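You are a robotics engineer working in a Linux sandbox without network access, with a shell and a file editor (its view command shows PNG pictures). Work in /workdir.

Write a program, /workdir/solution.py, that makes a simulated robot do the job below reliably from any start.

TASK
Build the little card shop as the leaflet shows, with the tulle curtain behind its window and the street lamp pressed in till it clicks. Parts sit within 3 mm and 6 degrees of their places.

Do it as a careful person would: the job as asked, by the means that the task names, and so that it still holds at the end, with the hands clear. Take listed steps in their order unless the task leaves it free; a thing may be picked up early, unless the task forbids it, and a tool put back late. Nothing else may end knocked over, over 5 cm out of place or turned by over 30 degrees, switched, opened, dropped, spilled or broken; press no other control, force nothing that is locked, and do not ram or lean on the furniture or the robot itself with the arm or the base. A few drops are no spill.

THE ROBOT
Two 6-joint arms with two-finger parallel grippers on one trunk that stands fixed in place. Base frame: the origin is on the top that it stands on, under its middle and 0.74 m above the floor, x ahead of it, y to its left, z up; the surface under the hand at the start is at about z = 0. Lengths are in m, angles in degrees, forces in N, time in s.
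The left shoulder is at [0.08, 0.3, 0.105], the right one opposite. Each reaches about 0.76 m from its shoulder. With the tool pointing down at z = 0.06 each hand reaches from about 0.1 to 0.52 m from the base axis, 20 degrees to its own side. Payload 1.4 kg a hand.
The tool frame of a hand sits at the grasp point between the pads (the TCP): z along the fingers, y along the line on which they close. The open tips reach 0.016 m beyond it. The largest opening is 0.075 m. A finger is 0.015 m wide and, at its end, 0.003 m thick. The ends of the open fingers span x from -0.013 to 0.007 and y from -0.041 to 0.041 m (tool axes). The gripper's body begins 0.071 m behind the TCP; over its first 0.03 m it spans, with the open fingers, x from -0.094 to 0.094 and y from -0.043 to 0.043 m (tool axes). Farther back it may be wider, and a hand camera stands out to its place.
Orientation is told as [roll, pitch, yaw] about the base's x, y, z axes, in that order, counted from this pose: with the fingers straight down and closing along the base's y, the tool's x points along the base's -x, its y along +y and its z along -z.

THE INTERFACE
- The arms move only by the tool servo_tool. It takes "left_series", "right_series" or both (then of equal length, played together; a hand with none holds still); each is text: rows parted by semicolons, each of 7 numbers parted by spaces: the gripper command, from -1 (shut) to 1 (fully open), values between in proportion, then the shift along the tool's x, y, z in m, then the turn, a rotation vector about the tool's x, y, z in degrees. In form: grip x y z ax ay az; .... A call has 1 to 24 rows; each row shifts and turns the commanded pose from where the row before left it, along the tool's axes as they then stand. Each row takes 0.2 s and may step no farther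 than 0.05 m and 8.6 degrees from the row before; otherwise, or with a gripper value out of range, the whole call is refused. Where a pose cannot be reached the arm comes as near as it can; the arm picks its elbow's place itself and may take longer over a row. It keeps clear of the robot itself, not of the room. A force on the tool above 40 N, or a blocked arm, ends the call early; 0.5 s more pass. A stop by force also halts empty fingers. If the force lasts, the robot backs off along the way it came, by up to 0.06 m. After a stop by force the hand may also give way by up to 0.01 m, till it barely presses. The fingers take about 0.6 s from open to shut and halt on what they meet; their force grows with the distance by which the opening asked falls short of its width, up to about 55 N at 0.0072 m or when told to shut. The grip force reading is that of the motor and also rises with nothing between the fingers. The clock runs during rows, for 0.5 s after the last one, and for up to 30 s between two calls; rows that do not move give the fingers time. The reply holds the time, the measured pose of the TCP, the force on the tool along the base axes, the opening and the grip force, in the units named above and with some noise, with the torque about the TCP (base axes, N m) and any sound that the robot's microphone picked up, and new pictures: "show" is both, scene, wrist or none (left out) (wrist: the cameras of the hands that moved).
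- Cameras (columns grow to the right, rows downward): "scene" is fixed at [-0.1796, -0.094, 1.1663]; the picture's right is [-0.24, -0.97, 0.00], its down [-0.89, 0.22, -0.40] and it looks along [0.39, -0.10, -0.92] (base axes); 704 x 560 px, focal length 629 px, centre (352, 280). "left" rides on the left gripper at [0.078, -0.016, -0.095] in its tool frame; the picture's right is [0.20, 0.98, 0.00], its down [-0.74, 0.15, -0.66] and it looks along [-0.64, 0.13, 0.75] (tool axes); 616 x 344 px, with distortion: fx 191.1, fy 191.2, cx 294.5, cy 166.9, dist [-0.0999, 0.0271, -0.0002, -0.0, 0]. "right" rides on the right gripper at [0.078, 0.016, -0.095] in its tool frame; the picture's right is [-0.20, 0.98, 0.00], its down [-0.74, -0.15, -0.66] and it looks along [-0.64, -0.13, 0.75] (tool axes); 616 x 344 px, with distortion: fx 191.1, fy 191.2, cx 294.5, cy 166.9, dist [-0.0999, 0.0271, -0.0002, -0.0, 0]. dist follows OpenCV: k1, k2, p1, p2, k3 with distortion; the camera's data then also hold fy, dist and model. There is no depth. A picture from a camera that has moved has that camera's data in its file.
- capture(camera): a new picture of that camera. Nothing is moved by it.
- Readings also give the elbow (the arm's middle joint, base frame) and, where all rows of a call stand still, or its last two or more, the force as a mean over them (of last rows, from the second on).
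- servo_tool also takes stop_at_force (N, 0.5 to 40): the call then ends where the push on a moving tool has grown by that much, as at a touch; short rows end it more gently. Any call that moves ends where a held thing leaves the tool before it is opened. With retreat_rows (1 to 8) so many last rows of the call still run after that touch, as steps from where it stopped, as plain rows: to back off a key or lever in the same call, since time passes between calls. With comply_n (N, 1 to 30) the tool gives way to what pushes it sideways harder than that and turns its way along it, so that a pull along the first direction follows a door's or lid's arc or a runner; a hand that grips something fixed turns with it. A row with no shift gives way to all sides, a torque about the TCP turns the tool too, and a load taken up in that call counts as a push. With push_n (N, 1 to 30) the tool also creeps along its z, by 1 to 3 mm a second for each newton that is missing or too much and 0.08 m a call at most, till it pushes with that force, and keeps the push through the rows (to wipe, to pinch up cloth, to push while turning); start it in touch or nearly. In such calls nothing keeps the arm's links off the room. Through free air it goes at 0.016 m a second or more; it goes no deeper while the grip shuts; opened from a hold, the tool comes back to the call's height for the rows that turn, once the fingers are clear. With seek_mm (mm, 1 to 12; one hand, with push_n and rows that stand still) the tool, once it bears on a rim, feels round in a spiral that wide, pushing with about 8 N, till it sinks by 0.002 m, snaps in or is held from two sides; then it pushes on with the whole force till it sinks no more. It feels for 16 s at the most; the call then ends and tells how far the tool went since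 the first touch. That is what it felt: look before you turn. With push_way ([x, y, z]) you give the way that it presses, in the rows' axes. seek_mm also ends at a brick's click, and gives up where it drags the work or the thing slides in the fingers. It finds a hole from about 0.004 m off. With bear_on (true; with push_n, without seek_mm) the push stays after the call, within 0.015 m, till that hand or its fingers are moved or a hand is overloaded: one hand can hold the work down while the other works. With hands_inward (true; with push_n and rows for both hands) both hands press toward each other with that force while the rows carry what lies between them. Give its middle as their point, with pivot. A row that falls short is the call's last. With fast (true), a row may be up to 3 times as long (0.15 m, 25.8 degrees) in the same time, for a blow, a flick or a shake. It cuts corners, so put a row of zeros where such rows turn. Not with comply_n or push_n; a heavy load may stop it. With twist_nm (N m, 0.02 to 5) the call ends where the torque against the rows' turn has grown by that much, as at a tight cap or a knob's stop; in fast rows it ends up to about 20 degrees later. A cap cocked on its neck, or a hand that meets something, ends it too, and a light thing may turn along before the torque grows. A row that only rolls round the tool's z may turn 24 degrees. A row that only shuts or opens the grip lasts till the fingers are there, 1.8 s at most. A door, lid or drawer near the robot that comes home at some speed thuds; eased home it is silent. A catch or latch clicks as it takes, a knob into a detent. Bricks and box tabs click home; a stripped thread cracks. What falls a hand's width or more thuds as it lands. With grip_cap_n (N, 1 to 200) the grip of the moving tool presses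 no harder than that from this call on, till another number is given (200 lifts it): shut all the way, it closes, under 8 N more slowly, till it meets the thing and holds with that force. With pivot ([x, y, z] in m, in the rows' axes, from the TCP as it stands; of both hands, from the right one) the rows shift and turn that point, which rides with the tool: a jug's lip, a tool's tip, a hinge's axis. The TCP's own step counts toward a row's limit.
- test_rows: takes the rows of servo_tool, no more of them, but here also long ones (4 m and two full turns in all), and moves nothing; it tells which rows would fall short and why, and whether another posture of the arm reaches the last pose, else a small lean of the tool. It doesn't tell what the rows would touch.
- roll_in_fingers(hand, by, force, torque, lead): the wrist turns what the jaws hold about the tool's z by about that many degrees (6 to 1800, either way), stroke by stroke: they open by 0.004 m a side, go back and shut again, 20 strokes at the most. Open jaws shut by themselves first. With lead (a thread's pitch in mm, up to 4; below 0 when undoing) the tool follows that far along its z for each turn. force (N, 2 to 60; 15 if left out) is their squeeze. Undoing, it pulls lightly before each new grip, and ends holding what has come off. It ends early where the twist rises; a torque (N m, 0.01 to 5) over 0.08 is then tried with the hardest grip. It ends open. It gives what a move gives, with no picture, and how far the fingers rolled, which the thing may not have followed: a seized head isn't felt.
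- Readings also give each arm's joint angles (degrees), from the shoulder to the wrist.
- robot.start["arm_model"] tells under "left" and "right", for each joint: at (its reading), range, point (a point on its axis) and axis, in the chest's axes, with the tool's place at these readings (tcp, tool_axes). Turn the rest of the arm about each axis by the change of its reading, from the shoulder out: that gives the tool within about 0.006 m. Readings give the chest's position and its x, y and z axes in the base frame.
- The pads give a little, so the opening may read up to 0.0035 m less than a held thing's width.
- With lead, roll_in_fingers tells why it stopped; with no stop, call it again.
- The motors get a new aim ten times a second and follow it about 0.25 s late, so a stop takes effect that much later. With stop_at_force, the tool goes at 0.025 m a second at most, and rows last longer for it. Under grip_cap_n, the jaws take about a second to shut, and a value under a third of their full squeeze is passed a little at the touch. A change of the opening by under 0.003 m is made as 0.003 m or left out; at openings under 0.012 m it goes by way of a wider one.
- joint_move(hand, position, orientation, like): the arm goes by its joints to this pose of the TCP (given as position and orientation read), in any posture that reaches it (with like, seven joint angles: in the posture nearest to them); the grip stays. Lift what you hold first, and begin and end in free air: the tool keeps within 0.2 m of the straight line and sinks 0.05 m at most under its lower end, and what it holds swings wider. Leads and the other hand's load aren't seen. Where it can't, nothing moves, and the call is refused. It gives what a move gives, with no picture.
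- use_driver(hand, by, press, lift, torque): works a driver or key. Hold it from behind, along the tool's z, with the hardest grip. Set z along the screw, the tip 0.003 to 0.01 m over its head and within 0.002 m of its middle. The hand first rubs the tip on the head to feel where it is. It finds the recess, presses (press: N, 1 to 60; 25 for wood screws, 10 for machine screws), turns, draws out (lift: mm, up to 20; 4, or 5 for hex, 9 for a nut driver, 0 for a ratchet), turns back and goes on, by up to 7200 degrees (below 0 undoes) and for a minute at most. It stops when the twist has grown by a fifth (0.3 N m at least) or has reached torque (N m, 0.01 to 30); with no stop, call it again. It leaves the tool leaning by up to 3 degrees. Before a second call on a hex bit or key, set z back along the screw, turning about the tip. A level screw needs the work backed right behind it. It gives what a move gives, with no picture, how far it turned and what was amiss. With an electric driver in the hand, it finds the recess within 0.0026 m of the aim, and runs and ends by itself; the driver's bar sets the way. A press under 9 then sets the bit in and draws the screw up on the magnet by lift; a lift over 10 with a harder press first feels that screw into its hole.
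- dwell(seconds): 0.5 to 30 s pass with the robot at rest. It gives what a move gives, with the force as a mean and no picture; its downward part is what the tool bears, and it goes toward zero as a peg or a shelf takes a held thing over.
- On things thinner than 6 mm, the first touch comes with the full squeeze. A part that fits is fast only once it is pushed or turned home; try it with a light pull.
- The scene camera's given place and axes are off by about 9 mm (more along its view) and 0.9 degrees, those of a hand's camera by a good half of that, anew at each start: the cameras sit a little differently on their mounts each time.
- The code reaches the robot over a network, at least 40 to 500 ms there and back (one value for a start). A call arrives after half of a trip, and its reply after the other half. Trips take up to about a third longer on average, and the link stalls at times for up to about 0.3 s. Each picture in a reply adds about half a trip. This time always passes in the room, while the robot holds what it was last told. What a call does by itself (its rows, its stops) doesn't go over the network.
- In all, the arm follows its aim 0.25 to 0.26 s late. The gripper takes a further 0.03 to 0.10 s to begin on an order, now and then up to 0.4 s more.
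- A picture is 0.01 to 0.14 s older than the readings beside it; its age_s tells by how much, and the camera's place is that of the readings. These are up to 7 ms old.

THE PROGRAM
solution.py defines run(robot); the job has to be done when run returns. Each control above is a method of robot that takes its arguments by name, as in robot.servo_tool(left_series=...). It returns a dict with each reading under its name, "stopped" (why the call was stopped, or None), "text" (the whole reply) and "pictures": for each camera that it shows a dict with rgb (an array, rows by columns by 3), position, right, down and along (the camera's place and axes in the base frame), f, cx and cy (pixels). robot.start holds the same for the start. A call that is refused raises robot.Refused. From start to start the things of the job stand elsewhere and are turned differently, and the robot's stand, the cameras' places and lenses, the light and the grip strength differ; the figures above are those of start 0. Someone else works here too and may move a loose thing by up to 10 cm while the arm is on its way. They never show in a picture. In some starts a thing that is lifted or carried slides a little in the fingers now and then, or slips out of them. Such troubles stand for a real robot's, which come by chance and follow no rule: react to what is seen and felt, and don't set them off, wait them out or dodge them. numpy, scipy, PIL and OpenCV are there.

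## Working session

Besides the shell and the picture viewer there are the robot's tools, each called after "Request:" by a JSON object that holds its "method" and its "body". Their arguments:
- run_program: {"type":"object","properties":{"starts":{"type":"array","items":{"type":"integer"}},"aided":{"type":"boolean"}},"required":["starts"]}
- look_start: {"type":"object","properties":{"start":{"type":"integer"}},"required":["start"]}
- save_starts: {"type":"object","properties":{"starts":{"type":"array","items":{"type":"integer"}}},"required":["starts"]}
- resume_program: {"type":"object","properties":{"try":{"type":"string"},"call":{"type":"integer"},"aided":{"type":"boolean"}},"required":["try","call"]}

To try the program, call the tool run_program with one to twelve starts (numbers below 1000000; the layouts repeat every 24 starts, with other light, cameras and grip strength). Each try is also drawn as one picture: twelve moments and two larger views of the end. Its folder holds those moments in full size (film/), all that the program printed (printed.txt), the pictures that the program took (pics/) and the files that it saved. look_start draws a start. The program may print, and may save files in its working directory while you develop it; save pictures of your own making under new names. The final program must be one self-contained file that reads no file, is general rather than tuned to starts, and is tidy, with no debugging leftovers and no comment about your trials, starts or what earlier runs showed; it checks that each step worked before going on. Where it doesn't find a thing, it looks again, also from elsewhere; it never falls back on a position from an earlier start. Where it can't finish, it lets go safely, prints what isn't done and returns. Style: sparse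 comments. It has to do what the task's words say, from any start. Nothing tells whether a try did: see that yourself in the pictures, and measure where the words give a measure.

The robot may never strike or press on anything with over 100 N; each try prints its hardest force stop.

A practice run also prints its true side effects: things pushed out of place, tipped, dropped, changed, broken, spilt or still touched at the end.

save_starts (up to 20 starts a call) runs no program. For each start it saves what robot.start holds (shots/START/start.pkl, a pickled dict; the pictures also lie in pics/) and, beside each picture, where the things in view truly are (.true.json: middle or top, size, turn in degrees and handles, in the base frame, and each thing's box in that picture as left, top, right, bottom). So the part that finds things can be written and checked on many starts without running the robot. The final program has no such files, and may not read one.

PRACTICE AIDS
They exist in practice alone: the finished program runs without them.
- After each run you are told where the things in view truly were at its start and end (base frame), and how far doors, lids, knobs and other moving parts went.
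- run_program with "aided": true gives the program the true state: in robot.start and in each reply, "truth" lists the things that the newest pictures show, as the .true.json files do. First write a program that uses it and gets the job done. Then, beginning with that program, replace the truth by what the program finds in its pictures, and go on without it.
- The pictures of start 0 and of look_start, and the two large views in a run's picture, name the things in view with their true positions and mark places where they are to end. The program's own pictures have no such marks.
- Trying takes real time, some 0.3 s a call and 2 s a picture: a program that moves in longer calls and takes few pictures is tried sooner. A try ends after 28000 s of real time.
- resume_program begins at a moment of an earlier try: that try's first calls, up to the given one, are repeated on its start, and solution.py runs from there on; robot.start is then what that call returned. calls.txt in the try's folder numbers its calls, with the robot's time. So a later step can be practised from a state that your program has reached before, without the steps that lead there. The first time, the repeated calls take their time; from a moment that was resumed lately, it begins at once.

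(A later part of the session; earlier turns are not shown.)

```bash
cd /workdir && cat src/j_build.py src/k_job.py
```

```text
# ---------------------------------------------------------------- picking up and setting in

# Offsets along and across the fingers at which a mouth is felt for; the third finds its rim.
FEEL = [(0, 0), (0, 0), (0, 4.5), (0, 0), (1.6, 0), (-1.6, 0), (0, 1.4), (0, -1.4), (3.2, 0), (-3.2, 0),
        (1.6, 1.4), (-1.6, -1.4), (-1.6, 1.4), (1.6, -1.4), (4.8, 0), (-4.8, 0)]


class Handler(Bench):
    """Moves one part at a time; site is where the part in the hand is to go."""

    def __init__(self, robot):
        super().__init__(robot)
        self.site = self.origin = self.grasp = self.grip = self.imprint = None
        self.twist, self.missing, self.unchecked = 1, [], []
        self.shaken = self.unseen = False

    def take(self, part, grasp):
        """Notes how a part lies in the fingers that have just closed on it."""
        arm = self.arm
        off = vector(inv(arm.pose) @ part.pose @ grasp)
        self.load, self.grasp, self.grip = part, grasp, arm.gap
        self.origin = Site(part.base, (0, 0, 0), 0, part.local)
        part.seated, part.dropped, part.sway = False, False, 0
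        part.base, part.local = arm, frame(off * [1, 0, 1, 0, 1, 0]) @ inv(grasp)
        self.regard(arm.look())

    def regard(self, view):
        """Fits the part in the hand to a picture, and notes how it shows there."""
        part, lean, screens = self.load, 1 if self.load.round else .15, self.screens(view, self.load)
        ranges, spread = (span(3, .5), span(1, .5), 0, 0, 0, 0), (2, .6, .15, lean + .3, lean, .3)
        if part.shape is ROOF:
            ranges, spread = (span(9, 1), span(1, 1), span(4, 1), 0, 0, 0), (4, .6, 1.5, .45, .2, .4)
        shown, support = fit(part.shape, part.local, [(view, view.hand, screens)], ranges, spread, about=self.grasp)
        self.imprint, self.unseen = Imprint(view, part.shape, shown, screens), support < .35
        self.shown = shown  # dev
        if not (part.slot or self.unseen):
            part.local = shown

    def check_load(self, view):
        self.load.local = self.imprint.follow(view, self.obstacles()) @ self.load.local
        if self.unseen:
            self.regard(view)
        elif self.load.round:
            self.check_swivel(view)

    def check_swivel(self, view):
        """A round part can swivel between the pads."""
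        part, screens = self.load, self.screens(view, self.load)
        sights, ranges = [(view, view.hand, screens)], (span(3, 1.5), 0, 0, span(3, 3), span(21, 3), 0)
        as_noted = align(part.shape, part.local, sights, part.local, [.05] * 6, [1.5])[1]
        shown, support = fit(part.shape, part.local, sights, ranges, (1.5, .3, .5, 3, 8, .3), about=inv(part.local))
        if support > max(as_noted + .18 + tilt_of(inv(part.local) @ shown) / 200, .35):
            print('   SWIVEL', vector(shown @ inv(part.local)), '%.2f %.2f' % (as_noted, support))  # dev
            part.local, self.imprint = shown, Imprint(view, part.shape, shown, screens)

    def spot(self, part, views, reach):
        """Renews the pose of a part that is about to be picked up."""
        if part.base in (self.plinth, self.rack):
            self.track(part.base, views)
        elif not self.locate(part.base or part, views, 1.5 if part.base else reach, 0 if part.base else reach):
            raise Astray(part.base or part)

    def approach(self, part, grasp):
        """Joint angles down to where the fingertips are just over a part, and from there on to the grasp."""
        hand = part.pose @ grasp
        way = self.way_down(hand, hand[:3, 3])
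        over = self.space().height(self.arm.model.pose(way)) > apply(part.pose, part.shape.corners)[:, 2].max() + 7
        return way[over], way[over.sum() - 1:]

    def reach_for(self, part, grasp):
        arm, way = self.arm, self.approach(part, grasp)[1]
        goal, sag = arm.model.pose(way[-1]), arm.sag
        for within in (0, 2, 2.5, 3, 3.5, 4):
            if np.linalg.norm((arm.pose - goal)[:3, 3]) > within:
                arm.go(way, stop_at_force=15)
                arm.ease()
                way = arm.model.joints(straight(arm.pose, goal))
        if np.linalg.norm((arm.pose - goal)[:3, 3]) > 7:
            arm.sag = sag
            raise Trouble('the hand did not get to it')

    def straddle(self, part, grasp):
        """Lowers the open fingers astride a card that leans, so that they will close on it upright."""
        top = shift(*grasp[:3, 3])
        point = inv(grasp) @ top
        self.hover(part, point, part.pose @ top, 22, True)
        self.track(part.base, [self.arm.look()])
        self.alight(part, point, part.pose @ top @ shift(y=part.bias), 0)
        self.arm.ease()

    def close_on(self, part, grasp, reach):
        arm, breadth = self.arm, width(part, grasp)
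        arm.opening = breadth + part.play
        self.travel(self.approach(part, grasp)[0][0])
        views = [arm.look()]
        try:
            self.spot(part, views, 9)
        except Astray:
            views = self.circle_round(part.middle, 2, 150, 260)
            self.spot(part, views, 9)
            self.travel(self.approach(part, grasp)[0][0])
        arm.go(self.approach(part, grasp)[0])
        views.append(arm.look())
        in_sight = len(views[-1].outline(part.shape, part.pose, self.screens(views[-1], part))[0]) > 30
        if not part.base and in_sight and not enough(part, self.match(part, part.pose, views[-1:], 4.5, 4.5)[1] - .05):
            raise Astray(part)
        self.spot(part, views, 4.5)
        reach(part, grasp)
        arm.fingers(0)
        if arm.gap < .8 or abs(arm.gap + 1 - breadth) > 1.5 + breadth / 6:
            arm.fingers(max(breadth, arm.gap) + 11)
            self.unchecked += [part] * bool(part.base)
            raise Trouble('the fingers did not close on it')
        self.take(part, grasp)

    def lift(self, depth):
        """Draws the part in the hand out of its seat and up."""
        start = self.load.pose
        self.arm.go([self.carry_to(T) for T in straight(start, shift(z=depth + 4) @ start, 4)])
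        self.rise()
        self.check_load(self.arm.look())

    def carry_to(self, pose):
        """Joint angles that bring the part in the hand to a pose."""
        return self.joints(pose @ inv(self.load.local), pose[:3, 3])

    def sight(self):
        """Renews the poses of the part in the hand and of what it goes into."""
        view = self.arm.look()
        self.check_load(view)
        if self.load.shape is not ROOF:
            self.track(self.site.host, [view])

    def line_up(self):
        """Brings the part in the hand to just over its mouth."""
        def way():
            over = shift(z=self.site.depth + 10) @ self.site.pose
            return self.way_down(over @ inv(self.load.local), over[:3, 3])
        self.travel(way()[0])
        self.sight()
        self.arm.go(way())
        self.sight()

    def landing(self, part, point, target):
        """Where the shoulder alone would bring a frame fixed to the tool down to the level of a target.

        Gives the other joints' errors there, the same in mm, the shoulder's turn, and its turn per mm.
        """
        model, q = self.arm.model, self.arm.q.copy()
        J = model.jacobian(q, point)
        for _ in range(3):
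            miss = vector(inv(target) @ model.pose(q) @ point)
            q[1] -= miss[2] / J[2, 1]
        J = model.jacobian(q, point)
        used = [0, 1, 3] if part.round else [0, 1, 3, 5]
        rows = [0, 1, 2, 5][:len(used)]
        error = np.zeros(6)
        error[used] = np.linalg.solve(J[rows][:, used], miss[rows])
        error[1] = 0
        lever = np.hypot(J[0], J[1]) + np.abs(np.radians(J[5])) * part.shape.high[0]
        return error, np.abs(error) * lever, q[1] - self.arm.q[1], -1 / J[2, 1]

    def hover(self, part, point, target, height, free):
        """Goes to where a turn of the shoulder alone brings the point down by a height, to the target."""
        self.arm.ease()
        q = self.joints(target @ inv(point), target[:3, 3])
        self.arm.go(q - [0, height * self.landing(part, point, target)[3], 0, 0, 0, 0], free=free)
        self.arm.ease()

    def alight(self, part, point, target, beyond):
        """Takes fine aim from where the hand hovers, and lets it down."""
        for within in np.linspace(.3, .6, 8):
            error, size, *_ = self.landing(part, point, target)
            if size.max() < within:
                break
            self.arm.nudge(-error * (size >= within))
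        *_, drop, per_mm = self.landing(part, point, target)
        self.arm.dip(drop + beyond * per_mm)

    def offset(self):
        """Where the part in the hand is against its seat."""
        return (self.load.pose - self.site.pose)[:3, 3]

    def lower(self, height, **options):
        """Moves the part in the hand straight to a height above its seat."""
        x, y, now = self.offset()
        heights = np.linspace(now, height, int(abs(now - height) / 5) + 3)[1:]
        self.arm.go([self.carry_to(shift(x, y, h) @ self.site.pose) for h in heights], free=False, **options)

    def try_mouth(self, x, y, afresh):
        """Lets the part down at an offset from its mouth; gives how far it went in."""
        part, site = self.load, self.site
        mouth = shift(x, y, site.depth)
        if site.host is self.rack:
            # Its slots are long: only offsets across them count, and one corner can lead the way.
            mouth = shift(0, y + x / 2, site.depth) @ turn('y', 1.5)
        self.hover(part, part.local, site.pose @ mouth, 4, afresh)
        if afresh or part.round:
            self.sight()
        if part.round and tilt_of(part.pose) > 3:
            if tilt_of(self.grasp @ part.local) > 8:
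                raise Trouble('it has turned in the fingers')
            self.hover(part, part.local, site.pose @ mouth, 4, afresh)
        self.alight(part, part.local, site.pose @ mouth, 4)
        self.lower(site.depth - 10)
        return site.depth - self.offset()[2]

    def enter(self):
        """Lowers the part into its mouth, feeling round for it where it is not met at once."""
        part, site = self.load, self.site
        needed = {ROOF: 4.3, LAMP: 3.9}.get(part.shape, 5.2 if site.depth < 10 else 6.3)
        across = np.degrees(np.arctan2(-part.local[1, 0], part.local[1, 1]))
        for n, (x, y, _) in enumerate(apply(turn('z', across), np.c_[FEEL, np.zeros(len(FEEL))])):
            sunk = self.try_mouth(x, y, n % 3 == 0)
            if sunk > needed:
                return
            self.lower(site.depth + (14 if n < 2 else 4) + max(-sunk, 0))
            if n == 2 and sunk < -.5:
                part.local = part.local @ shift(z=sunk - 1.5)
                view = self.arm.look()
                self.imprint = Imprint(view, part.shape, part.local, self.screens(view, part))
        self.missing.append(site.host.base or site.host)
        raise Trouble('it would not go in')

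    def wedge(self):
        """Twists a card in its loose slot till both its ends bear, so that it stays upright."""
        T, roll = self.load.pose, self.arm.q[5]
        self.twist = math.copysign(5, roll if abs(roll) > 105 else -self.twist)
        goal = T @ turn('z', self.twist - yaw_of(inv(self.site.pose) @ T))
        self.arm.go([self.carry_to(U) for U in straight(T, goal, 2)], free=False)
        if abs(yaw_of(inv(self.site.pose) @ self.load.pose)) > 4.3:
            raise Trouble('it is not in its slot with both ends')

    def loosen(self, part):
        self.arm.ease()
        self.arm.ease()
        if part.slot:
            self.arm.slacken()
        self.arm.fingers(self.grip + 11)

    def click_in(self, lamp):
        """Presses the lamp home with the fingertips on its foot, as it would tip if pressed from higher up."""
        arm = self.arm
        point = inv(arm.pose) @ lamp.pose @ shift(z=-12)
        self.hover(lamp, point, lamp.pose, 4, True)
        self.alight(lamp, point, lamp.pose, 0)
        with contextlib.suppress(Trouble):
            arm.fingers(13)
            touch = shift(z=lamp.pose[2, 3] + 31 - arm.pose[2, 3]) @ arm.pose
            arm.go(arm.model.joints(straight(arm.pose, touch, 3)), free=False)
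            for force in range(8, 39, 5):
                if not arm.clicked and np.linalg.norm((arm.pose @ point - lamp.pose)[:2, 3]) < 10:
                    arm.press(shift(z=15), force)
        self.loosen(lamp)
        if not arm.clicked:
            raise Trouble('it did not click')

    def settle(self):
        """Presses the part in the hand to the bottom of its seat and lets go of it."""
        part, site = self.load, self.site
        if site.depth:
            self.arm.press(part.local, 6)
        if part.shape in CARDS and site.host is not self.rack:
            self.wedge()
        self.loosen(part)
        self.load, part.base, part.local = None, site.host, site.local
        if part.shape is LAMP and site.depth:
            self.click_in(part)
        part.seated, part.dropped = site.host is part.home.host, bool(fallen(site.local))
        part.settings += part.seated
        self.unchecked += [part] * bool(site.depth)
        self.shaken |= part.seated
        self.rise()
        self.arm.set_aim()

    def set_in(self):
        self.line_up()
        if self.site.depth:
            self.enter()
        if not 0 < self.site.depth < 10:
            self.lower(-3, stop_at_force=18)
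        self.settle()


# ---------------------------------------------------------------- the whole job

NO_WAY = np.inf, None, None


class Builder(Handler):
    """Decides on each move, checks that it worked, and puts right what did not."""

    def __init__(self, robot):
        super().__init__(robot)
        self.hindrances, self.roomy = {}, False

    def make_room(self):
        """Slides the plinth a little by a post where the arm's foot would keep the hand from a socket."""
        arm, steps = self.arm, SIDESTEPS[np.hypot(*SIDESTEPS.T) < 30]
        poses = shift(*steps.T) @ self.plinth.pose
        room = ARM_FOOT.distance(apply(poses, [outline.mean(0) for outline in SOCKETS]), 42.).min(1)
        best = (room + 10 * separation(PLINTH, poses, self.obstacles(self.plinth)).clip(max=4)).argmax()
        if room[best] < room[0] + 5:
            return
        post = max(self.plinth.pose @ shift(*np.transpose(POSTS), 70), key=from_base)
        hands = post @ turn('z', range(0, 360, 90)) @ DOWN
        hand = hands[np.nanargmin(np.abs(arm.model.joints(hands)[:, 5]))]
        arm.opening = 40
        way = self.way_down(hand, hand[:3, 3])
        self.travel(way[0])
        self.track(self.plinth, [arm.look()])
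        with contextlib.suppress(Trouble):
            arm.go(way, stop_at_force=15)
            arm.fingers(0)
            pull = shift(*steps[best] + 10 * unit(steps[best])) @ arm.pose
            arm.go(arm.model.joints(straight(arm.pose, pull, 3)), free=False, stop_at_force=15)
        arm.ease()
        arm.fingers(40)
        self.rise()
        self.plinth.put(poses[best])
        self.find(self.plinth)

    def hindrance(self, part, pose, depth, grasp, play):
        """The cost of getting to a part that sits so deep at a pose, with the fingers open by play, and away again."""
        arm, hand, breadth, around = self.arm, pose @ grasp, width(part, grasp), self.obstacles(part)
        # A part that has fallen may well lie against something.
        laden = Space(arm.model, around, breadth + max(play, 11), None if play and part.dropped else (part.shape, inv(grasp)))
        empty = Space(arm.model, around + [(part.shape, pose)], breadth + max(play, 11))
        try:
            for space, rise in ((laden, depth + 8), (empty, 0)):
                way = space.column(self.joints(shift(z=rise) @ hand, pose[:3, 3] + [0, 0, rise]), self.ceiling() + 12)
                if len(way) > 1 and space.clearance_between(way[:-1], way[1:]).min() < 1:
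                    return np.inf
            route = empty.route(arm.q, way[-1], self.ceiling())
        except NoWay:
            return np.inf
        if from_base(hand) > 200:
            return 0
        if not self.load and abs(arm.opening - breadth - play) > 3:
            arm.fingers(breadth + play)
        return sum(cost * arm.falls_short(route, way[::-1], margin) for cost, margin in ((12, 0), (5, 4), (3, 8)))

    def choose(self, part, start, depth, site):
        """The best (cost, grasp, site) for carrying a part from start to a site."""
        best = NO_WAY
        for cost, grasp, turned in rank_grasps(self.arm.model, self.obstacles(part), part, start, depth, site):
            for pose, deep, play in ((start, depth, part.play), (turned.pose, site.depth, 0)):
                key = *(pose @ grasp).round(2).ravel(), play
                if cost < best[0] and key not in self.hindrances:
                    self.hindrances[key] = self.hindrance(part, pose, deep, grasp, play)
                cost += self.hindrances.get(key, 0)
            if cost < best[0]:
                best = cost, grasp, turned
        return best

    def stations(self, part, slope=(0, 0, 0)):
        """Places at which a part can be set down for a new grasp; a slope favours one side of the table."""
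        if part.slot:
            spots = sorted(grid(span(60, 15), span(112, 56), [RAIL_TOP]), key=lambda spot: math.dist(spot, part.slot.mouth))
            sites = [Site(self.rack, spot, part.slot.depth, turn('z', yaw))
                     for spot in spots for yaw in range(0, 360 // part.turns, 180)]
            free = separation(part.shape, np.array([site.pose for site in sites]), self.obstacles(part, self.rack)) > 8
            return list(itertools.compress(sites, free))
        reach = np.linalg.norm(TABLE[..., :2] - BASE[:2], axis=2)
        room = self.room_on_table(3, part.shape.high[0] + 90, part) - part.shape.high[0]
        score = room - 10 * np.maximum(45 - room, 0) - (reach - 320) ** 2 / 400 + TABLE @ slope
        score[(TABLE[..., 1] < -720) | (TABLE[..., 1] > -100) | (TABLE[..., 0] < 80)] = -np.inf
        spot = TABLE.reshape(-1, 3)[score.argmax()]
        across = turn('z', np.angle(complex(*(spot - BASE)[:2]), deg=True) + 90)
        lying = [resting(part.shape, turn('y', 105))] if on_head(part.pose) else attitudes(part.shape)[1:]
        poses = [turn('z', yaw) for yaw in np.arange(0, 1 if part.round else 360 / part.turns, 45)]
        poses += [turn('z', yaw) @ A for A in lying if not on_head(A) for yaw in (0, 180, 90, 270)]
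        return [Site(None, tuple(spot), 0, across @ A) for A in poses]

    def way_home(self, part, start, depth, stations, direct=True):
        """The first move, as (cost, grasp, site), of the best way home from start.

        Where the direct way is awkward, the part is set down at a station and gripped anew.
        """
        best = self.choose(part, start, depth, part.home) if direct and not by_tips(start) else NO_WAY
        for n, station in enumerate(stations):
            if best[0] < 8 + n / 8 or fallen(station.pose) and (best[0] < 20 or not fallen(start)):
                break
            cost, grasp, site = self.choose(part, start, depth, station)
            if cost + 3 < best[0] and not on_head(start):
                further = [other for other in stations if fallen(station.pose) and not fallen(other.pose)]
                cost += self.way_home(part, station.pose, station.depth, further)[0]
            if cost + 3 < best[0]:
                best = cost + 3, grasp, site
        return best

    def plan(self, part, away):
        self.hindrances = {}
        for slope in np.c_[[0, .3, .5, .5, .8]] * self.random.normal(size=(5, 3)):
            cost, grasp, site = self.way_home(part, part.pose, part.depth, self.stations(part, slope), not away)
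            if site:
                self.cost = cost  # dev
                return grasp, site
        raise NoWay('no grasp will do')

    def refuge(self, *preferred):
        """The best place for the part in the hand, as it is held: a preferred site or else a station."""
        part, grasp = self.load, inv(self.load.local)
        stations = [site.turned(angle) for site in self.stations(part) if not fallen(site.local)
                    for angle in np.arange(0, 360, 360 / part.turns)]
        for sites in (preferred, stations):
            costs = [site_cost(self.arm.model, self.obstacles(), part, site.pose, grasp[None], site.depth + 4, 11)[0]
                     for site in sites]
            for k in np.argsort(costs + self.random.uniform(0, 1, len(costs))):
                if np.isfinite(costs[k]) and not self.hindrance(part, sites[k].pose, sites[k].depth, grasp, 0):
                    return sites[k]
        return self.site

    def fetch(self, part, away=False):
        """Picks a part up; a card that only leans in its place is set upright there."""
        grasp, self.site = self.plan(part, away)
        if part.shape is ROOF and self.site.host:
            over = shift(z=30) @ self.site.pose
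            self.travel(self.way_down(over @ grasp, over[:3, 3])[0])
            self.track(self.plinth, [self.arm.look()])
        depth, self.grasp = part.depth, grasp
        here = part.home.turned(yaw_of(inv(part.home.pose) @ part.pose))
        if part.shape in CARDS and not away and np.abs(here.pose - part.pose).max() < .1:
            self.site = here
            self.close_on(part, grasp, self.straddle)
            self.settle()
        else:
            self.close_on(part, grasp, self.reach_for)
            self.lift(depth)

    def covers(self, part):
        """The parts that have been set in after a part and keep the hand from it."""
        later = self.parts[self.parts.index(part) + 1:]
        return [other for other in later if other.seated and other.shape in (FRONT_WALL, ROOF, CHIMNEY, SIGN)]

    def inspect(self, part):
        """Checks that a part stands upright where it was set; if not, notes how it stands."""
        seen = part.pose if part.shape is LAMP and self.arm.clicked else self.examine(part)
        if seen is None:
            return self.lose(part)
        off = vector(inv(part.pose) @ seen)
        # A card that leans at all is not wedged fast and will topple in time.
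        strict = part.shape in CARDS and part.settings < 10 and not self.covers(part)
        most = 6 if not strict else 2.2 if part.shape is CURTAIN else 3
        if part.slot:
            part.sway = apply(frame(off), [(0, 0, part.shape.high[2])])[0, 1]
        if part.base is self.rack:
            part.put(part.pose @ shift(off[0]), self.rack)
        elif tilt_of(seen) > most or np.abs(off[:3]).max() > 3:
            print(f'The {part.name} does not stand right; it is taken again.')
            part.seated, part.bias = False, np.clip(part.bias - .5 * np.sign(part.sway), -1.5, 1.5)
            if part.shape not in CARDS or np.abs(off[[0, 2, 4]]).max() > 3:
                part.put(part.pose @ frame(off * [1, 0, 1, 0, 1, 0]) if part.slot else seen, part.base)

    def lose(self, part):
        part.put(level(part.pose, 0))
        part.seated, part.dropped = False, True
        self.missing.append(part)

    def slipped(self, part):
        """A part that slips out right over its slot or socket has most likely fallen into it."""
        self.load = None
        for site in (self.site, self.origin):
            if site.host and np.linalg.norm((part.pose - site.pose)[:2, 3]) < 12:
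                part.base, part.local = site.host, site.local
                part.seated = site is self.site and site.host is part.home.host and part.shape is not POT
                return self.unchecked.append(part)
        self.lose(part)

    def recover(self, trouble):
        """Gets the hand clear after trouble, and looks for what has gone astray."""
        arm, part = self.arm, self.load
        self.shaken = True
        arm.ease()
        if part and arm.gap < self.grip / 2:
            self.slipped(part)
        if not self.load and arm.opening == 0:
            arm.fingers(arm.gap + 11)
        if self.load and np.linalg.norm(self.offset()[:2]) < 12 and self.offset()[2] < self.site.depth:
            self.lower(self.site.depth + 6)
        self.rise()
        self.look_for_missing()
        if self.load:
            self.site = self.refuge(self.site) if isinstance(trouble, Astray) else self.refuge()

    def look_for_missing(self):
        while self.missing:
            self.find(self.missing[-1])
            self.roomy &= self.missing[-1] is not self.plinth
            self.missing = [thing for thing in self.missing if thing is not self.missing[-1]]

    def advance(self, part):
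        """Takes the next step with a part."""
        if self.missing:
            self.look_for_missing()
        elif self.load:
            self.set_in()
        elif self.unchecked:
            self.inspect(part)
            self.unchecked.remove(part)
        elif self.shaken and part.shape in (FRONT_WALL, ROOF):
            self.unchecked, self.shaken = [card for card in self.parts if card.seated and card.shape in CARDS], False
        elif not self.roomy and not any(other.seated and other.slot for other in self.parts):
            self.roomy = True
            self.make_room()
        elif self.covers(part):
            self.fetch(self.covers(part)[-1], away=True)
        else:
            self.fetch(part)

    def due(self):
        """The part to be worked on next, or None when all is done."""
        for part in self.parts:
            part.seated &= part.shape is not LAMP or self.arm.clicked
        return next(filter(None, [self.load, *self.unchecked, *(part for part in self.parts if not part.seated)]), None)

    def work(self, due):
        """Works on the parts that due() names, and deals with trouble a few times for each."""
        troubles, pending = [], None
        for _ in range(250):
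            part = due()
            if not part:
                return
            try:
                if pending:
                    self.recover(pending)
                    pending = None
                else:
                    self.grasp = self.grasp if self.load else None
                    self.advance(part)
            except Trouble as trouble:
                print(f'Trouble with the {part.name}: {trouble}.')
                troubles, pending = troubles + [part], trouble
                if isinstance(trouble, Astray):
                    self.missing.append(trouble.thing)
                if self.grasp is not None:
                    part.failures.append(self.grasp)
                if troubles.count(part) > 9:
                    break
        raise Trouble(f'the {part.name} could not be set in')

    def review(self):
        """Steps back and looks at the finished shop from its front."""
        views = self.circle_round(apply(self.plinth.pose, [(0, -26, 72)])[0], 2, 240, 340)
        if not self.locate(self.plinth, views, 4.5, 2):
            raise Trouble('the shop does not look as it should')

    def let_go(self):
        """Sets down what the hand still holds, and gets the hand clear."""
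        if self.load:
            self.missing = []
            with contextlib.suppress(Trouble):
                self.recover(None)
                self.work(lambda: self.load)
        if self.load:
            with contextlib.suppress(Trouble):
                self.arm.go([self.carry_to(shift(z=-h) @ self.load.pose) for h in np.arange(4, self.load.pose[2, 3] + 6, 4)],
                            free=False, stop_at_force=6)
            self.arm.fingers(self.grip + 11)
            self.load = None
        self.rise()


def run(robot):
    builder = Builder(robot)
    try:
        builder.survey()
        builder.work(builder.due)
        builder.review()
        print('The shop is built.')
    except Exception as trouble:
        print(f'Stopping: {trouble}.')
        builder.let_go()
    undone = [part.name for part in builder.parts if not part.seated or part in builder.unchecked]
    if undone:
        print(f'Not done: {", ".join(undone)}.')
```

```bash
cd /workdir && grep -n "" runs/064_start90/dev.txt | cut -c1-220 | sed -n 1,140p
```

```text
1:   search rack 0.58 0.46 tilt 0
2:   search roof 0.81 0.73 tilt 0
3:   search counter 0.75 0.71 tilt 0
4:   search dress form 0.73 0.57 tilt 0
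5:   search left pot 0.61 0.56 tilt 0
6:   search right pot 0.67 0.46 tilt 0
7:   search lamp 0.54 0.65 tilt 0
8:   search chimney 0.64 0.66 tilt 0
9:   locate rack 22 0.41 [292.09 -90.77   0.52 -90.72]
10:   locate counter 24 0.69 [ 129.01 -439.12   -0.21  118.17]
11:   locate dress form 26 0.42 [ 412.74 -227.94    0.05   -0.  ]
12:   locate left pot 28 0.56 [  95.09 -518.71    0.21   -0.  ]
13:   locate right pot 30 0.52 [ 390.14 -335.18    0.1     0.  ]
14:   locate lamp 32 0.71 [ 196.89 -559.35    0.39   -0.  ]
15:   locate roof 34 0.66 [ 365.03 -540.5    -0.61 -103.29]
16:   locate chimney 36 0.65 [ 191.27 -639.33   -0.07   -0.63]
17:   locate plinth 38 0.69 [ 280.8  -321.45   -0.24  -90.52]
18:   plinth [ 280.72 -321.47    0.17  -90.47] [117.   571.1  214.84 130.     5.01]
19:== counter cost 5.3 tilt 5 [ 0.  0. 36.] to [-34.  34.  16.] pic 39 call 111
20:   locate counter 39 0.75 [ 128.99 -438.98   -0.21  118.11]
21:Trouble with the counter: the counter is not where it was.
22: recover 116 41
23:   search counter 0.75 0.76 tilt 0
24:   locate counter 46 0.75 [  68.8  -482.18   -0.06  110.28]
25:== counter cost 1.7 tilt -10 [ 0.  0. 36.] to [-34.  34.  16.] pic 47 call 135
26:   locate counter 47 0.71 [  69.56 -482.86   -0.06  111.08]
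27:   locate counter 48 0.72 [  69.28 -482.94   -0.16  110.35]
28:   take [-1.15  0.69  0.82  0.2  -0.13  0.12] [-1.15  0.69  0.82  0.2  -0.13  0.12]
29:   gap 19.1 force 52 call 146
30:   plinth [ 280.96 -322.19    0.12  -90.55] [105.   582.47 254.37 106.     6.45]
31:   plinth [ 281.84 -321.78    0.09  -90.59] [ 74.   426.55 171.64  66.     8.34]
32:   plinth [ 281.92 -321.76    0.27  -90.61] [ 70.   389.81 155.51  61.     7.76]
33:   lower -2 [ 0.38  0.51 -0.56  0.24  0.02  0.03] F [0.9, -0.5, 5.2]
34:   press 6 [-0.05  1.05 -1.05  0.33  0.23  0.01] F [-0.3, -1.4, 8.7]
35: examine counter 0.71 [ 0.4  0.8 -0.1 -0.2 -0.1 -0.2] TRUE [  0.  -0.   0. 180.] tilt 0 pic 55 1
36:== dress form cost 0.0 tilt -0 [ 0.  0. 54.] to [26. 14. 16.] pic 55 call 171
37:   locate dress form 55 0.60 [ 412.33 -228.12    0.05   -0.  ]
38:   locate dress form 56 0.45 [ 412.16 -228.28    0.07   -0.  ]
39:   take [-2.35  0.26 -0.99  0.79 -0.42  0.  ] [-2.35  0.26 -0.99  0.79 -0.42  0.  ]
40:   gap 17.4 force 52 call 184
41:   plinth [ 281.11 -322.79   -0.25  -90.78] [111.   639.23 261.08 110.     6.02]
42:   plinth [ 281.64 -322.14   -0.21  -90.77] [ 90.   526.5  230.09  83.     8.31]
43:   plinth [ 281.53 -322.16   -0.2   -90.77] [ 96.   472.48 204.    81.     8.55]
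44:   lower -2 [ 1.09 -0.34 -0.47  0.1  -0.16 -0.03] F [1.2, 0.3, 3.4]
45:   press 6 [ 2.56 -0.3  -0.95  0.27 -0.47 -0.02] F [-1.3, -0.1, 7.2]
46: examine dress form 0.44 [ 0.3  0.7  0.  -0.1  0.3 -0. ] TRUE [  0.  -1.   0. 148.] tilt 0 pic 63 1
47:== curtain cost 0.7 tilt -5 [18.  0. 77.] to [26. -8. 16.] pic 63 call 207
48:   locate rack 63 0.51 [291.53 -91.43   1.06 -90.89]
49:   locate rack 64 0.47 [291.6  -92.1    1.44 -90.92]
50:   take [-1.81  0.65  0.47  0.37 -0.4   0.23] [ 0.63  0.    0.48  0.   -0.38  0.  ]
51:   gap 2.0 force 52 call 220
52:   plinth [ 280.56 -322.66   -0.35  -90.79] [ 92.   548.22 122.36  88.     8.37]
53:   plinth [ 281.44 -322.29   -0.02  -90.62] [100.   487.15 103.47  87.     9.13]
54:   plinth [ 281.6  -321.7     0.09  -90.56] [101.   485.43 105.64  87.     8.79]
55:   lower -2 [ 0.5  -0.36  7.47 -0.27 -0.02  0.05] F [0.7, 0.2, 10.6]
56:   lower 22 [ 0.18  0.04 20.05  0.04 -0.11  0.04] F [0.9, -0.8, -0.7]
57:   lower -2 [-0.24  0.33  7.14 -0.57  0.17  0.07] F [0.0, 0.3, 10.1]
58:   lower 22 [-0.15 -0.81 21.79 -0.06 -0.01  0.14] F [0.4, 0.5, -1.6]
59:   lower -2 [-0.01 -4.71  8.15 -0.35 -0.12  0.16] F [0.7, -1.7, 10.7]
60:   lower 12 [ 0.59 -3.62 12.19  0.15 -0.3  -0.07] F [-1.7, 0.1, -1.8]
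61:   plinth [ 281.78 -322.64   -0.02  -90.63] [ 98.   487.99 110.09  87.     9.03]
62:   lower -2 [ 0.01 -0.48  8.03 -0.57  0.1   0.25] F [-1.1, -0.9, 8.9]
63:   lower 12 [-0.05  0.28 12.13  0.04 -0.18 -0.09] F [-0.6, -0.2, -1.7]
64:   lower -2 [-1.13  0.2   7.26 -0.47  0.2   0.04] F [0.6, -0.1, 11.1]
65:   lower 12 [-0.27 -0.11 12.76 -0.06 -0.08  0.12] F [-2.0, -0.3, -1.9]
66:   lower -2 [ 1.49  0.6   7.   -0.28  0.02  0.23] F [0.3, -0.2, 10.4]
67:   lower 12 [ 2.27  1.33 11.98 -0.08 -0.07  0.22] F [-1.1, -0.6, -1.4]
68:   plinth [ 281.52 -322.55    0.13  -90.68] [ 98.   494.63 114.56  85.    10.28]
69:   lower -2 [-0.28 -1.52  8.19 -0.69  0.12  0.1 ] F [1.1, -0.8, 11.0]
70:   lower 12 [ 0.11 -0.2  11.83  0.11 -0.04  0.06] F [-1.2, 0.4, -0.2]
71:   lower -2 [ 0.22  1.28  7.55 -0.39  0.03  0.08] F [1.2, -0.8, 8.9]
72:   lower 12 [ 0.91  2.83 12.19  0.21 -0.14  0.15] F [-1.3, 1.1, -1.6]
73:   lower -2 [-3.09  0.32  6.93 -0.37  0.01  0.08] F [1.2, 0.5, 9.9]
74:   lower 12 [-3.42 -0.44 13.24 -0.28  0.01 -0.02] F [-0.6, 0.5, -0.9]
75:   plinth [ 281.8  -321.74   -0.02  -90.46] [102.   484.29  99.19  87.     8.7 ]
76:   lower -2 [ 3.73 -0.44  8.47 -0.78  0.13  0.09] F [-0.9, -1.6, 11.3]
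77:   lower 12 [ 4.18 -0.88 14.25 -0.19  0.06  0.06] F [-0.3, 0.1, -2.0]
78:   lower -2 [-1.99 -1.19  8.29 -0.54 -0.    0.18] F [0.8, -1.7, 11.5]
79:   lower 12 [-1.08  1.   13.    0.16 -0.27 -0.16] F [-0.1, 0.2, -0.7]
80:   lower -2 [ 1.25  1.55  6.85 -0.27  0.13  0.06] F [0.4, 0.3, 9.8]
81:   lower 12 [ 1.38  1.96 11.59  0.14 -0.05  0.04] F [0.2, 0.4, -2.0]
82:   plinth [ 281.68 -321.62    0.07  -90.51] [ 96.   484.36 111.45  83.     8.96]
83:   lower -2 [ 1.49 -1.13  8.52 -0.65  0.04  0.13] F [-0.6, -0.2, 11.4]
84:   lower 13 [ 2.61  0.65 11.43  0.06 -0.22  0.09] F [-1.0, 0.2, -1.6]
85:   lower -2 [-1.29  1.43  7.04 -0.54  0.13  0.12] F [0.2, 0.7, 8.1]
86:   lower 12 [-0.89  1.81 13.17 -0.13 -0.05 -0.1 ] F [-1.4, 0.0, -2.3]
87:   lower -2 [-3.95  0.15  6.53 -0.22  0.13  0.1 ] F [1.7, -0.4, 9.3]
88:   lower 12 [-4.24 -0.6  12.6  -0.12  0.03 -0.  ] F [-0.2, 0.3, -1.0]
89:   plinth [ 282.04 -321.7     0.18  -90.49] [102.   500.67 123.28  90.     9.02]
90:   lower -2 [ 4.8  -0.57  8.2  -0.36 -0.03 -0.11] F [-0.1, -0.7, 11.2]
91:   lower 12 [ 5.01  0.71 12.64  0.24 -0.2  -0.14] F [-1.7, -1.0, -1.0]
92:Trouble with the curtain: it would not go in.
93: recover 378 75
94:   plinth [ 281.13 -322.07    0.2   -90.51] [126.   700.89 276.43 128.     6.19]
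95:   locate rack 79 0.58 [290.77 -91.97   0.92 -90.9 ]
96:   locate rack 80 0.61 [292.66 -91.55   1.14 -91.06]
97:   locate rack 81 0.62 [292.62 -91.3    1.05 -91.05]
98:   lower 2 [-0.25 -0.12 12.09  0.2   0.83 -0.45] F [-0.9, -0.8, 11.5]
99:   lower 26 [-0.83  0.16 26.21 -0.08  0.11 -0.12] F [0.3, 0.2, -1.1]
100:   lower 2 [ 1.44  0.28  2.16 -0.08 -0.09 -0.03] F [-0.2, 0.7, 1.6]
101:   lower -3 [ 1.37  0.01 -0.09  0.22  0.12  0.05] F [0.2, -0.6, 5.3]
102:   press 6 [ 1.48 -0.42  0.01  0.22  0.12  0.15] F [0.6, 0.4, 6.6]
103: examine curtain 0.73 [-1.6  0.6  0.4  0.2 -0.  -0.3]  pic 85 3
104:== curtain cost 1.0 tilt 10 [18.  0. 77.] to [26. -8. 16.] pic 85 call 434
105:   locate rack 85 0.56 [291.7  -92.54   0.66 -90.7 ]
106:   locate rack 86 0.55 [291.63 -92.41   0.34 -90.47]
107:   take [-3.52  0.48  0.32  0.39  0.06  0.1 ] [0.08 0.   0.33 0.   0.06 0.  ]
108:   gap 2.2 force 51 call 446
109:   plinth [ 281.11 -321.98   -0.22  -90.8 ] [108.   685.44 311.67 113.     6.54]
110:   plinth [ 281.32 -322.15   -0.24  -90.68] [122.   536.93 231.52 108.     7.91]
111:   load 91 0.27 0.36 [-1.25 -4.   -9.  ] 
112:   plinth [ 281.57 -322.23    0.01  -90.66] [121.   527.18 216.41 106.     8.07]
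113:   lower -2 [ 0.07 -0.82  7.31 -0.29 -0.01  0.03] F [1.0, -1.0, 10.5]
114:   lower 22 [ 1.39 -0.46 21.3  -0.09 -0.09 -0.03] F [0.4, 0.7, -1.6]
115:   lower -2 [-0.37 -0.31  7.37 -0.28 -0.12  0.04] F [0.7, -0.5, 10.5]
116:   lower 22 [ 0.11  1.2  20.3   0.01 -0.1  -0.11] F [0.1, 0.9, -0.1]
117:   lower -2 [ 0.78 -5.59  6.95 -0.68  0.08  0.35] F [-0.4, -3.0, 10.5]
118:   lower 12 [ 1.47 -5.28 13.99 -0.38 -0.1   0.31] F [-1.8, 0.0, -1.1]
119:   load 92 0.30 0.37 [-2. -4. -9.] 
120:   plinth [ 281.59 -321.79   -0.16  -90.61] [121.   546.8  224.76 106.     8.7 ]
121:   lower -2 [-0.66 -0.56  7.12 -0.58  0.07  0.22] F [0.9, -0.5, 10.8]
122:   lower 12 [ 0.53  2.02 12.34  0.21 -0.18  0.08] F [0.0, 0.5, -1.5]
123:   lower -2 [-1.4  -0.08  7.09 -0.47 -0.03  0.45] F [0.3, -0.4, 9.9]
124:   lower 12 [-0.9   0.98 13.03 -0.07 -0.21  0.32] F [-1.3, 0.0, -0.9]
125:   lower -2 [ 0.57  0.03  7.06 -0.69  0.18  0.1 ] F [0.8, -0.8, 11.1]
126:   lower 12 [ 1.66  1.24 14.21 -0.29  0.    0.18] F [-1.3, 1.4, -2.4]
127:   plinth [ 281.55 -322.52    0.13  -90.75] [120.   540.36 226.33 104.     8.22]
128:   lower -2 [ 0.93 -1.67  7.23 -0.56  0.07  0.36] F [-0.8, -2.1, 7.4]
129:   lower 12 [ 1.63 -1.75 14.47 -0.36 -0.11  0.2 ] F [0.0, 0.6, -1.5]
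130:   lower -2 [-0.2   0.64  6.66 -0.66  0.16 -0.06] F [-0.2, -0.7, 8.3]
131:   lower 12 [-0.03  0.78 12.64 -0.27  0.08  0.12] F [-0.3, 1.0, -0.7]
132:   lower -2 [-3.52 -0.53  6.82 -0.46  0.35 -0.01] F [0.8, 0.1, 9.0]
133:   lower 12 [-3.49 -0.77 13.97 -0.26  0.16  0.02] F [-2.0, 0.9, -1.6]
134:   load 94 0.27 0.36 [-0.75 -4.   -7.5 ] 
135:   plinth [ 281.88 -321.84    0.13  -90.58] [119.   559.05 231.63 110.     9.08]
136:   lower -2 [ 2.72 -1.07  6.99 -0.65 -0.06  0.08] F [0.1, -3.4, 10.2]
137:   lower 12 [ 2.71 -1.5  13.44 -0.37  0.07  0.03] F [1.2, 0.1, -1.0]
138:   lower -2 [-2.11 -2.05  6.91 -0.64  0.01  0.08] F [0.5, -2.5, 11.1]
139:   lower 12 [-1.82 -1.69 12.69 -0.44 -0.07  0.02] F [-0.7, 0.5, -2.1]
140:   lower -2 [ 0.74  0.86  6.66 -0.36  0.15 -0.06] F [-0.2, -0.3, 8.9]
```

```bash
cd /workdir && cat dev/tmp/d4.py dev/tmp/cl.py dev/tmp/v5.py; python dev/tmp/d4.py 64_90 curtain 63 76; python dev/tmp/d4.py 64_90 plinth 63 76;  grep -n "" runs/064_start90/dev.txt | cut -c1-220 | sed -n 141,260p
```

```text
import sys;sys.path.insert(0,'/workdir/dev')
from rl import *
run,name,a=sys.argv[1],sys.argv[2],int(sys.argv[3]);b=int(sys.argv[4]) if len(sys.argv)>4 else 9999
L,V=load(run);last=None
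for i,p in enumerate(L):
    t=tr(p,name)
    if a<=i<=b and t:
        s=' '.join('%s y%.0f t%.0f'%(np.round(np.array(x['centre'])*1000),x['yaw'],x['tilt']) for x in t)
        if s!=last: print(i,p['n'],s)
        last=s
import sys;sys.path.insert(0,'/workdir/dev')
from rl import *
C=calls(sys.argv[1]);a,b=int(sys.argv[2]),int(sys.argv[3])
L,V=load(sys.argv[1]);m=Kinematics(L[-1]['model'])
np.set_printoptions(precision=1,suppress=True,linewidth=200)
for c in C:
    if a<=c['n']<=b and 'q' in c:
        q=np.array(c['q']);T=m.pose(q);A=m.pose(np.array(c['aim'])+c['sag'])
        print(c['n'],c['kind'][:6],'pos',T[:3,3],'aim-pos',(A-T)[:3,3],'q',q,'F',c['force'],'gap',c['gap'],c['opts'],(c['stopped'] or '')[:50],c['extra'] or '')
import sys;sys.path.insert(0,'/workdir/dev')
from rl import *
ims=[]
for a in sys.argv[1:]:
    if '_' in a: L,V=load(a)
    else:
        im=np.ascontiguousarray(V[int(a)].rgb[...,::-1].astype(np.uint8));cv2.putText(im,a,(5,20),0,.6,(0,255,255),2);ims.append(im)
ims+=[ims[0]*0]*(-len(ims)%3)
cv2.imwrite('/tmp/o.png',np.vstack([np.hstack(ims[i:i+3]) for i in range(0,len(ims),3)]))
63 209 [ 183. -129.   45.] y-90 t2
65 217 [ 181. -128.   46.] y-91 t0
66 220 [ 180. -130.  161.] y-91 t5
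67 224 [ 280. -348.  161.] y89 t7
68 226 [ 276. -348.   62.] y89 t1
69 230 [ 278. -349.   58.] y89 t1
70 260 [ 279. -349.   58.] y89 t1
71 287 [ 279. -349.   59.] y90 t2
72 312 [ 277. -350.   60.] y89 t2
73 341 [ 280. -348.   60.] y90 t2
74 367 [ 278. -345.   60.] y90 t2
75 383 [ 348. -377.  178.] y74 t20
76 385 [ 371. -151.  194.] y153 t17
63 209 [ 285. -320.   51.] y-90 t0
141:   lower 12 [ 0.54  1.49 12.24 -0.06  0.06  0.1 ] F [-1.5, 2.0, -0.9]
142:   load 95 0.31 0.35 [-1.   -4.   -5.25] 
143:   plinth [ 281.74 -321.27    0.14  -90.5 ] [116.   553.66 224.92 104.     9.22]
144:   lower -2 [ 1.86 -1.29  6.95 -0.26 -0.13 -0.23] F [1.1, -3.3, 9.4]
145:   lower 12 [ 2.74 -0.81 12.14  0.03 -0.21  0.03] F [-1.2, 0.8, -1.0]
146:   lower -2 [-1.07  1.7   6.86 -0.46  0.14  0.04] F [0.3, -2.7, 10.0]
147:   lower 12 [-1.18  1.99 13.13 -0.16  0.05 -0.  ] F [-0.5, 0.9, -0.5]
148:   lower -2 [-4.95 -0.2   6.51 -0.24  0.02 -0.02] F [0.8, -0.6, 10.1]
149:   lower 12 [-5.54 -0.45 13.19 -0.14 -0.08 -0.1 ] F [0.6, 0.1, -0.8]
150:   load 96 0.25 0.38 [-1.5 -4.  -9. ] SLID
151:   plinth [ 281.42 -321.43    0.16  -90.56] [127.   548.29 230.9  112.     8.47]
152:   lower -2 [ 5.53 -3.93 15.53 -0.84 -0.09 -0.52] F [-0.8, -2.0, 15.5]
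153:   lower 20 [ 7.6  -3.29 20.36 -0.1  -0.04 -0.04] F [-0.7, -0.1, -0.7]
154:Trouble with the curtain: it would not go in.
155: recover 599 97
156:   plinth [ 281.2  -322.22   -0.01  -90.54] [122.   688.89 253.03 123.     6.67]
157:   load 101 0.30 0.37 [-3. -4. -9.] 
158:   locate rack 101 0.55 [292.87 -91.7    0.2  -90.9 ]
159:   load 102 0.33 0.43 [2.  1.5 6.5] SLID
160:   locate rack 102 0.60 [293.11 -91.65   0.33 -90.95]
161:   locate rack 103 0.58 [292.48 -91.     0.88 -90.76]
162:   lower 2 [ 0.39  0.18  1.7  -0.5   0.14  0.02] F [0.7, 1.0, 0.1]
163:   lower -3 [ 0.3   0.02  0.88 -0.48 -0.16  0.02] F [0.5, 0.1, 5.4]
164:   press 6 [-0.46  0.41  0.17 -0.58  0.04  0.19] F [-0.2, -0.6, 8.2]
165: examine curtain 0.61 [-2.4  0.9  0.7 -1.6  0.  -0. ]  pic 107 3
166:== curtain cost 1.0 tilt -5 [18.  0. 77.] to [26. -8. 16.] pic 107 call 640
167:   locate rack 107 0.51 [293.14 -91.54   0.18 -90.95]
168:   locate rack 108 0.53 [293.12 -91.25   0.06 -91.  ]
169:   take [-0.31  0.56  0.73  0.49 -0.22  0.38] [ 0.43  0.    0.72  0.   -0.18  0.  ]
170:   gap 2.2 force 52 call 651
171:   plinth [ 281.29 -321.93   -0.32  -90.79] [ 95.   540.6  153.86  94.     8.48]
172:   plinth [ 281.88 -321.56   -0.12  -90.71] [ 94.   499.39 202.9   78.     5.34]
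173:   plinth [ 282.1  -321.39    0.11  -90.63] [ 95.   484.82 185.36  76.     6.91]
174:   lower -2 [-1.19  0.74  7.14 -0.5   0.18 -0.27] F [0.2, 2.0, 9.2]
175:   lower 22 [-1.42  1.68 21.92  0.49  0.22 -0.16] F [-0.9, 0.5, -2.0]
176:   lower -2 [-0.45 -0.09 -0.47  0.1   0.1   0.1 ] F [0.6, 0.4, 2.2]
177:   press 6 [ 1.09  0.16 -0.74  0.11 -0.09  0.3 ] F [-0.5, -0.5, 7.5]
178:   wedge [-0.3   0.34 -0.17  0.64  0.22 -2.14] F [-0.8, -0.3, 1.6]
179:   plinth [ 281.69 -321.06    0.19  -91.36] [105.   575.15 231.85 105.     7.11]
180: examine curtain 0.54 [-0.1 -0.6 -0.4  9.9 -0.  -0.4] TRUE [ -0.97   6.44   0.   180.  ] tilt 11 pic 121 7
181:The curtain does not stand right; it is taken again.
182:== curtain cost 2.7 tilt -25 [18.  0. 77.] to [26. -8. 16.] pic 121 call 699
183:   plinth [ 280.41 -321.15   -0.1   -91.71] [ 83.   407.18 138.79  73.     6.59]
184:   plinth [ 281.44 -321.19   -0.22  -91.67] [ 90.   401.87 128.54  75.     8.04]
185:   plinth [ 281.94 -321.7    -0.15  -91.65] [ 88.   383.48 125.91  70.     7.78]
186:   straddle [-0.82  0.33 -0.2  -0.07 -0.24  0.11] 0.5
187:   take [ 0.    0.65  0.25 -0.2   0.22  0.2 ] [0.73 0.   0.24 0.   0.24 0.  ]
188:   press 6 [ 0.25  0.41 -0.56  0.1   0.1   0.13] F [0.5, -0.8, 7.8]
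189:   wedge [-0.57 -0.06 -0.   -0.66  0.4  -2.36] F [1.6, -1.0, 1.8]
190:   plinth [ 281.34 -320.65   -0.    -92.61] [ 68.   500.77 170.87  69.     9.15]
191: examine curtain 0.61 [ 0.2 -0.6  0.2  3.3 -0.3 -0.5] TRUE [  0.23   1.91   0.   180.  ] tilt 4 pic 132 7
192:The curtain does not stand right; it is taken again.
193:== curtain cost 2.4 tilt -20 [18.  0. 77.] to [26. -8. 16.] pic 132 call 743
194:   plinth [ 280.95 -321.18   -0.26  -93.  ] [ 81.   408.07 138.3   72.     7.44]
195:   plinth [ 281.7  -321.51   -0.01  -92.98] [ 88.   424.4  138.87  72.     7.25]
196:   plinth [ 281.78 -321.63    0.05  -93.  ] [ 87.   403.32 121.75  68.     7.8 ]
197:   straddle [-0.46  0.54  0.92 -0.51  0.27  0.12] 1.0
198:   take [-0.84  0.66 -0.89 -0.1  -0.28  0.28] [-0.23  0.   -0.9   0.   -0.26  0.  ]
199:   press 6 [ 0.42 -0.25 -0.5   0.25 -0.    0.05] F [0.1, -1.1, 6.9]
200:   wedge [ 0.09 -0.22 -0.06  0.3   0.08  2.88] F [-0.4, -1.0, 1.1]
201:   plinth [ 281.14 -321.71   -0.07  -92.48] [ 79.   434.25 107.76  66.     8.94]
202: examine curtain 0.64 [ 2.6 -0.3  0.7 10.2 -1.3  0.7] TRUE [  0.05   6.91   0.   180.  ] tilt 11 pic 143 7
203:The curtain does not stand right; it is taken again.
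204:== curtain cost 2.7 tilt -25 [18.  0. 77.] to [26. -8. 16.] pic 143 call 784
205:   plinth [ 280.35 -321.4    -0.07  -92.58] [ 82.   417.1  130.88  72.     7.64]
206:   plinth [ 280.91 -321.18   -0.04  -92.39] [ 91.   404.25 130.53  70.     7.45]
207:   plinth [ 281.74 -321.13   -0.2   -92.4 ] [ 79.   409.43 117.62  69.     7.14]
208:   straddle [-0.03  2.29  0.87 -0.48  0.05  0.41] 1.5
209:   take [ 0.43  0.49 -0.84  0.06 -0.04  0.04] [-0.32  0.   -0.85  0.   -0.03  0.  ]
210:   press 6 [ 0.1   0.91 -0.5   0.17 -0.    0.01] F [-0.5, 0.3, 8.1]
211:   wedge [-0.    0.09  0.36 -0.52  0.31 -2.64] F [0.3, -1.8, 1.2]
212:   plinth [ 281.12 -320.77    0.23  -93.68] [126.   639.38 258.42 118.     6.1 ]
213: examine curtain 0.51 [-2.2  1.5 -0.4 -9.8  1.1  0.2] TRUE [ -0.2   -6.67  -0.   180.  ] tilt 11 pic 154 7
214:The curtain does not stand right; it is taken again.
215:== curtain cost 2.7 tilt -25 [18.  0. 77.] to [26. -8. 16.] pic 154 call 826
216:   plinth [ 279.85 -321.15   -0.11  -94.09] [ 91.   433.36 131.76  82.     7.65]
217:   plinth [ 280.79 -321.29   -0.11  -93.92] [ 84.   436.47 136.34  75.     6.92]
218:   plinth [ 281.48 -320.54   -0.18  -93.78] [ 85.   409.   124.1   74.     8.92]
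219:   straddle [-0.25  0.93  0.88 -0.73  0.05  0.08] 1.0
220:   take [-0.16  0.58 -0.81 -0.05 -0.05  0.13] [ 0.54  0.   -0.82  0.   -0.04  0.  ]
221:   press 6 [-0.23  0.63 -0.46  0.43  0.1   0.51] F [0.5, -0.1, 6.8]
222:   wedge [ 0.08  0.01 -0.01  0.73  0.11  2.98] F [0.0, 0.4, 0.7]
223: examine curtain 0.55 [ 0.8 -0.1 -0.4 -0.7 -0.3  1.1] TRUE [ -0.7   -0.12   0.   180.  ] tilt 0 pic 161 3
224:== rear wall cost 1.1 tilt -0 [ 0.  0. 66.] to [  0.  62. 101.] pic 161 call 857
225:   locate rack 161 0.48 [292.13 -91.31   0.26 -90.78]
226:   locate rack 162 0.49 [292.13 -91.26   0.41 -90.72]
227:   take [-0.38  0.53 -2.41  0.11 -0.39  0.36] [-0.12  0.   -2.41  0.   -0.37  0.  ]
228:   gap 2.2 force 52 call 873
229:   plinth [ 281.09 -322.39   -0.05  -93.15] [111.   514.15 170.57 113.    10.03]
230:   plinth [ 280.75 -321.97   -0.47  -93.04] [109.   487.69 149.08 108.     8.91]
231:   plinth [ 280.75 -322.4    -0.28  -93.17] [109.   507.01 155.62 110.     9.98]
232:   lower 75 [ 0.49  0.56 74.17 -0.46 -0.15  0.06] F [1.4, 1.0, 0.7]
233:   lower -3 [ 0.63  1.06  0.1   0.22 -0.01  0.25] F [0.5, 0.5, 3.7]
234:   press 6 [-1.04  0.59 -0.41  0.12  0.18  0.35] F [-0.9, -0.4, 7.0]
235: examine rear wall 0.50 [ 0.   0.3  0.  -0.2 -0.  -0.1] TRUE [ 0.83  0.07 -0.   -1.  ] tilt 0 pic 169 1
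236:== left wall cost 0.4 tilt -10 [ 0.  0. 70.] to [-72.  20. 101.] pic 169 call 896
237:   locate rack 169 0.52 [291.69 -89.69   0.19 -90.79]
238:   locate rack 170 0.46 [292.14 -90.25   0.33 -90.8 ]
239:   take [ 0.31  0.65  1.02  0.33 -0.06  0.17] [ 0.56  0.    1.01 -0.   -0.06  0.  ]
240:   gap 2.2 force 52 call 908
241:   plinth [ 280.85 -322.92    0.03  -93.25] [ 60.   293.23 132.88  62.    10.91]
242:   plinth [ 281.14 -322.21    0.06  -93.11] [ 66.   292.93 156.2   61.    10.01]
243:   plinth [ 281.2  -321.76   -0.02  -93.12] [ 68.   256.68 141.63  61.    10.41]
244:   lower 75 [ 0.67 -0.42 74.38  0.21 -0.22  0.13] F [2.1, 0.6, 1.1]
245:   lower -3 [ 0.34 -0.14  0.09  0.3  -0.01  0.21] F [-0.1, 0.0, 3.1]
246:   press 6 [ 0.77 -0.39 -0.21  0.41 -0.11  0.4 ] F [0.7, -0.3, 6.2]
247: examine left wall 0.63 [ 0.  -0.4 -0.   0.3 -0.   0.1] TRUE [  -0.72   -0.53   -0.   -180.  ] tilt 0 pic 177 1
248:== right wall cost 0.4 tilt -10 [ 0.  0. 70.] to [ 72.  20. 101.] pic 177 call 934
249:   locate rack 177 0.54 [291.69 -90.88   0.26 -90.8 ]
250:   locate rack 178 0.50 [292.13 -92.2    0.36 -90.86]
251:   take [-1.66  0.84  0.38  0.03 -0.12  0.11] [ 0.66  0.    0.38 -0.   -0.12  0.  ]
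252:   gap 2.2 force 52 call 945
253:   plinth [ 280.63 -322.52    0.08  -93.18] [ 43.   142.28  53.18  38.    10.9 ]
254:   plinth [ 280.81 -321.9     0.4   -93.08] [ 50.   109.19  51.55  40.    12.23]
255:   plinth [ 281.09 -321.67    0.34  -93.05] [ 51.   100.79  27.41  43.    11.17]
256:   lower 75 [-0.49 -0.05 83.36  0.03  0.97  0.06] F [0.9, -1.0, 5.1]
257:   lower 99 [-1.59  0.8  99.45  0.07  0.17  0.07] F [-1.9, 0.6, -1.0]
258:   lower 75 [-0.72 -0.17 83.15  0.02  1.17 -0.05] F [0.4, -0.4, 4.9]
259:   lower 99 [-1.7   0.3  99.05  0.07  0.27 -0.03] F [-1.6, 0.9, -1.5]
260:   lower 75 [ 0.53 -4.89 83.19  0.14  1.3  -0.07] F [0.0, -1.2, 5.2]
```

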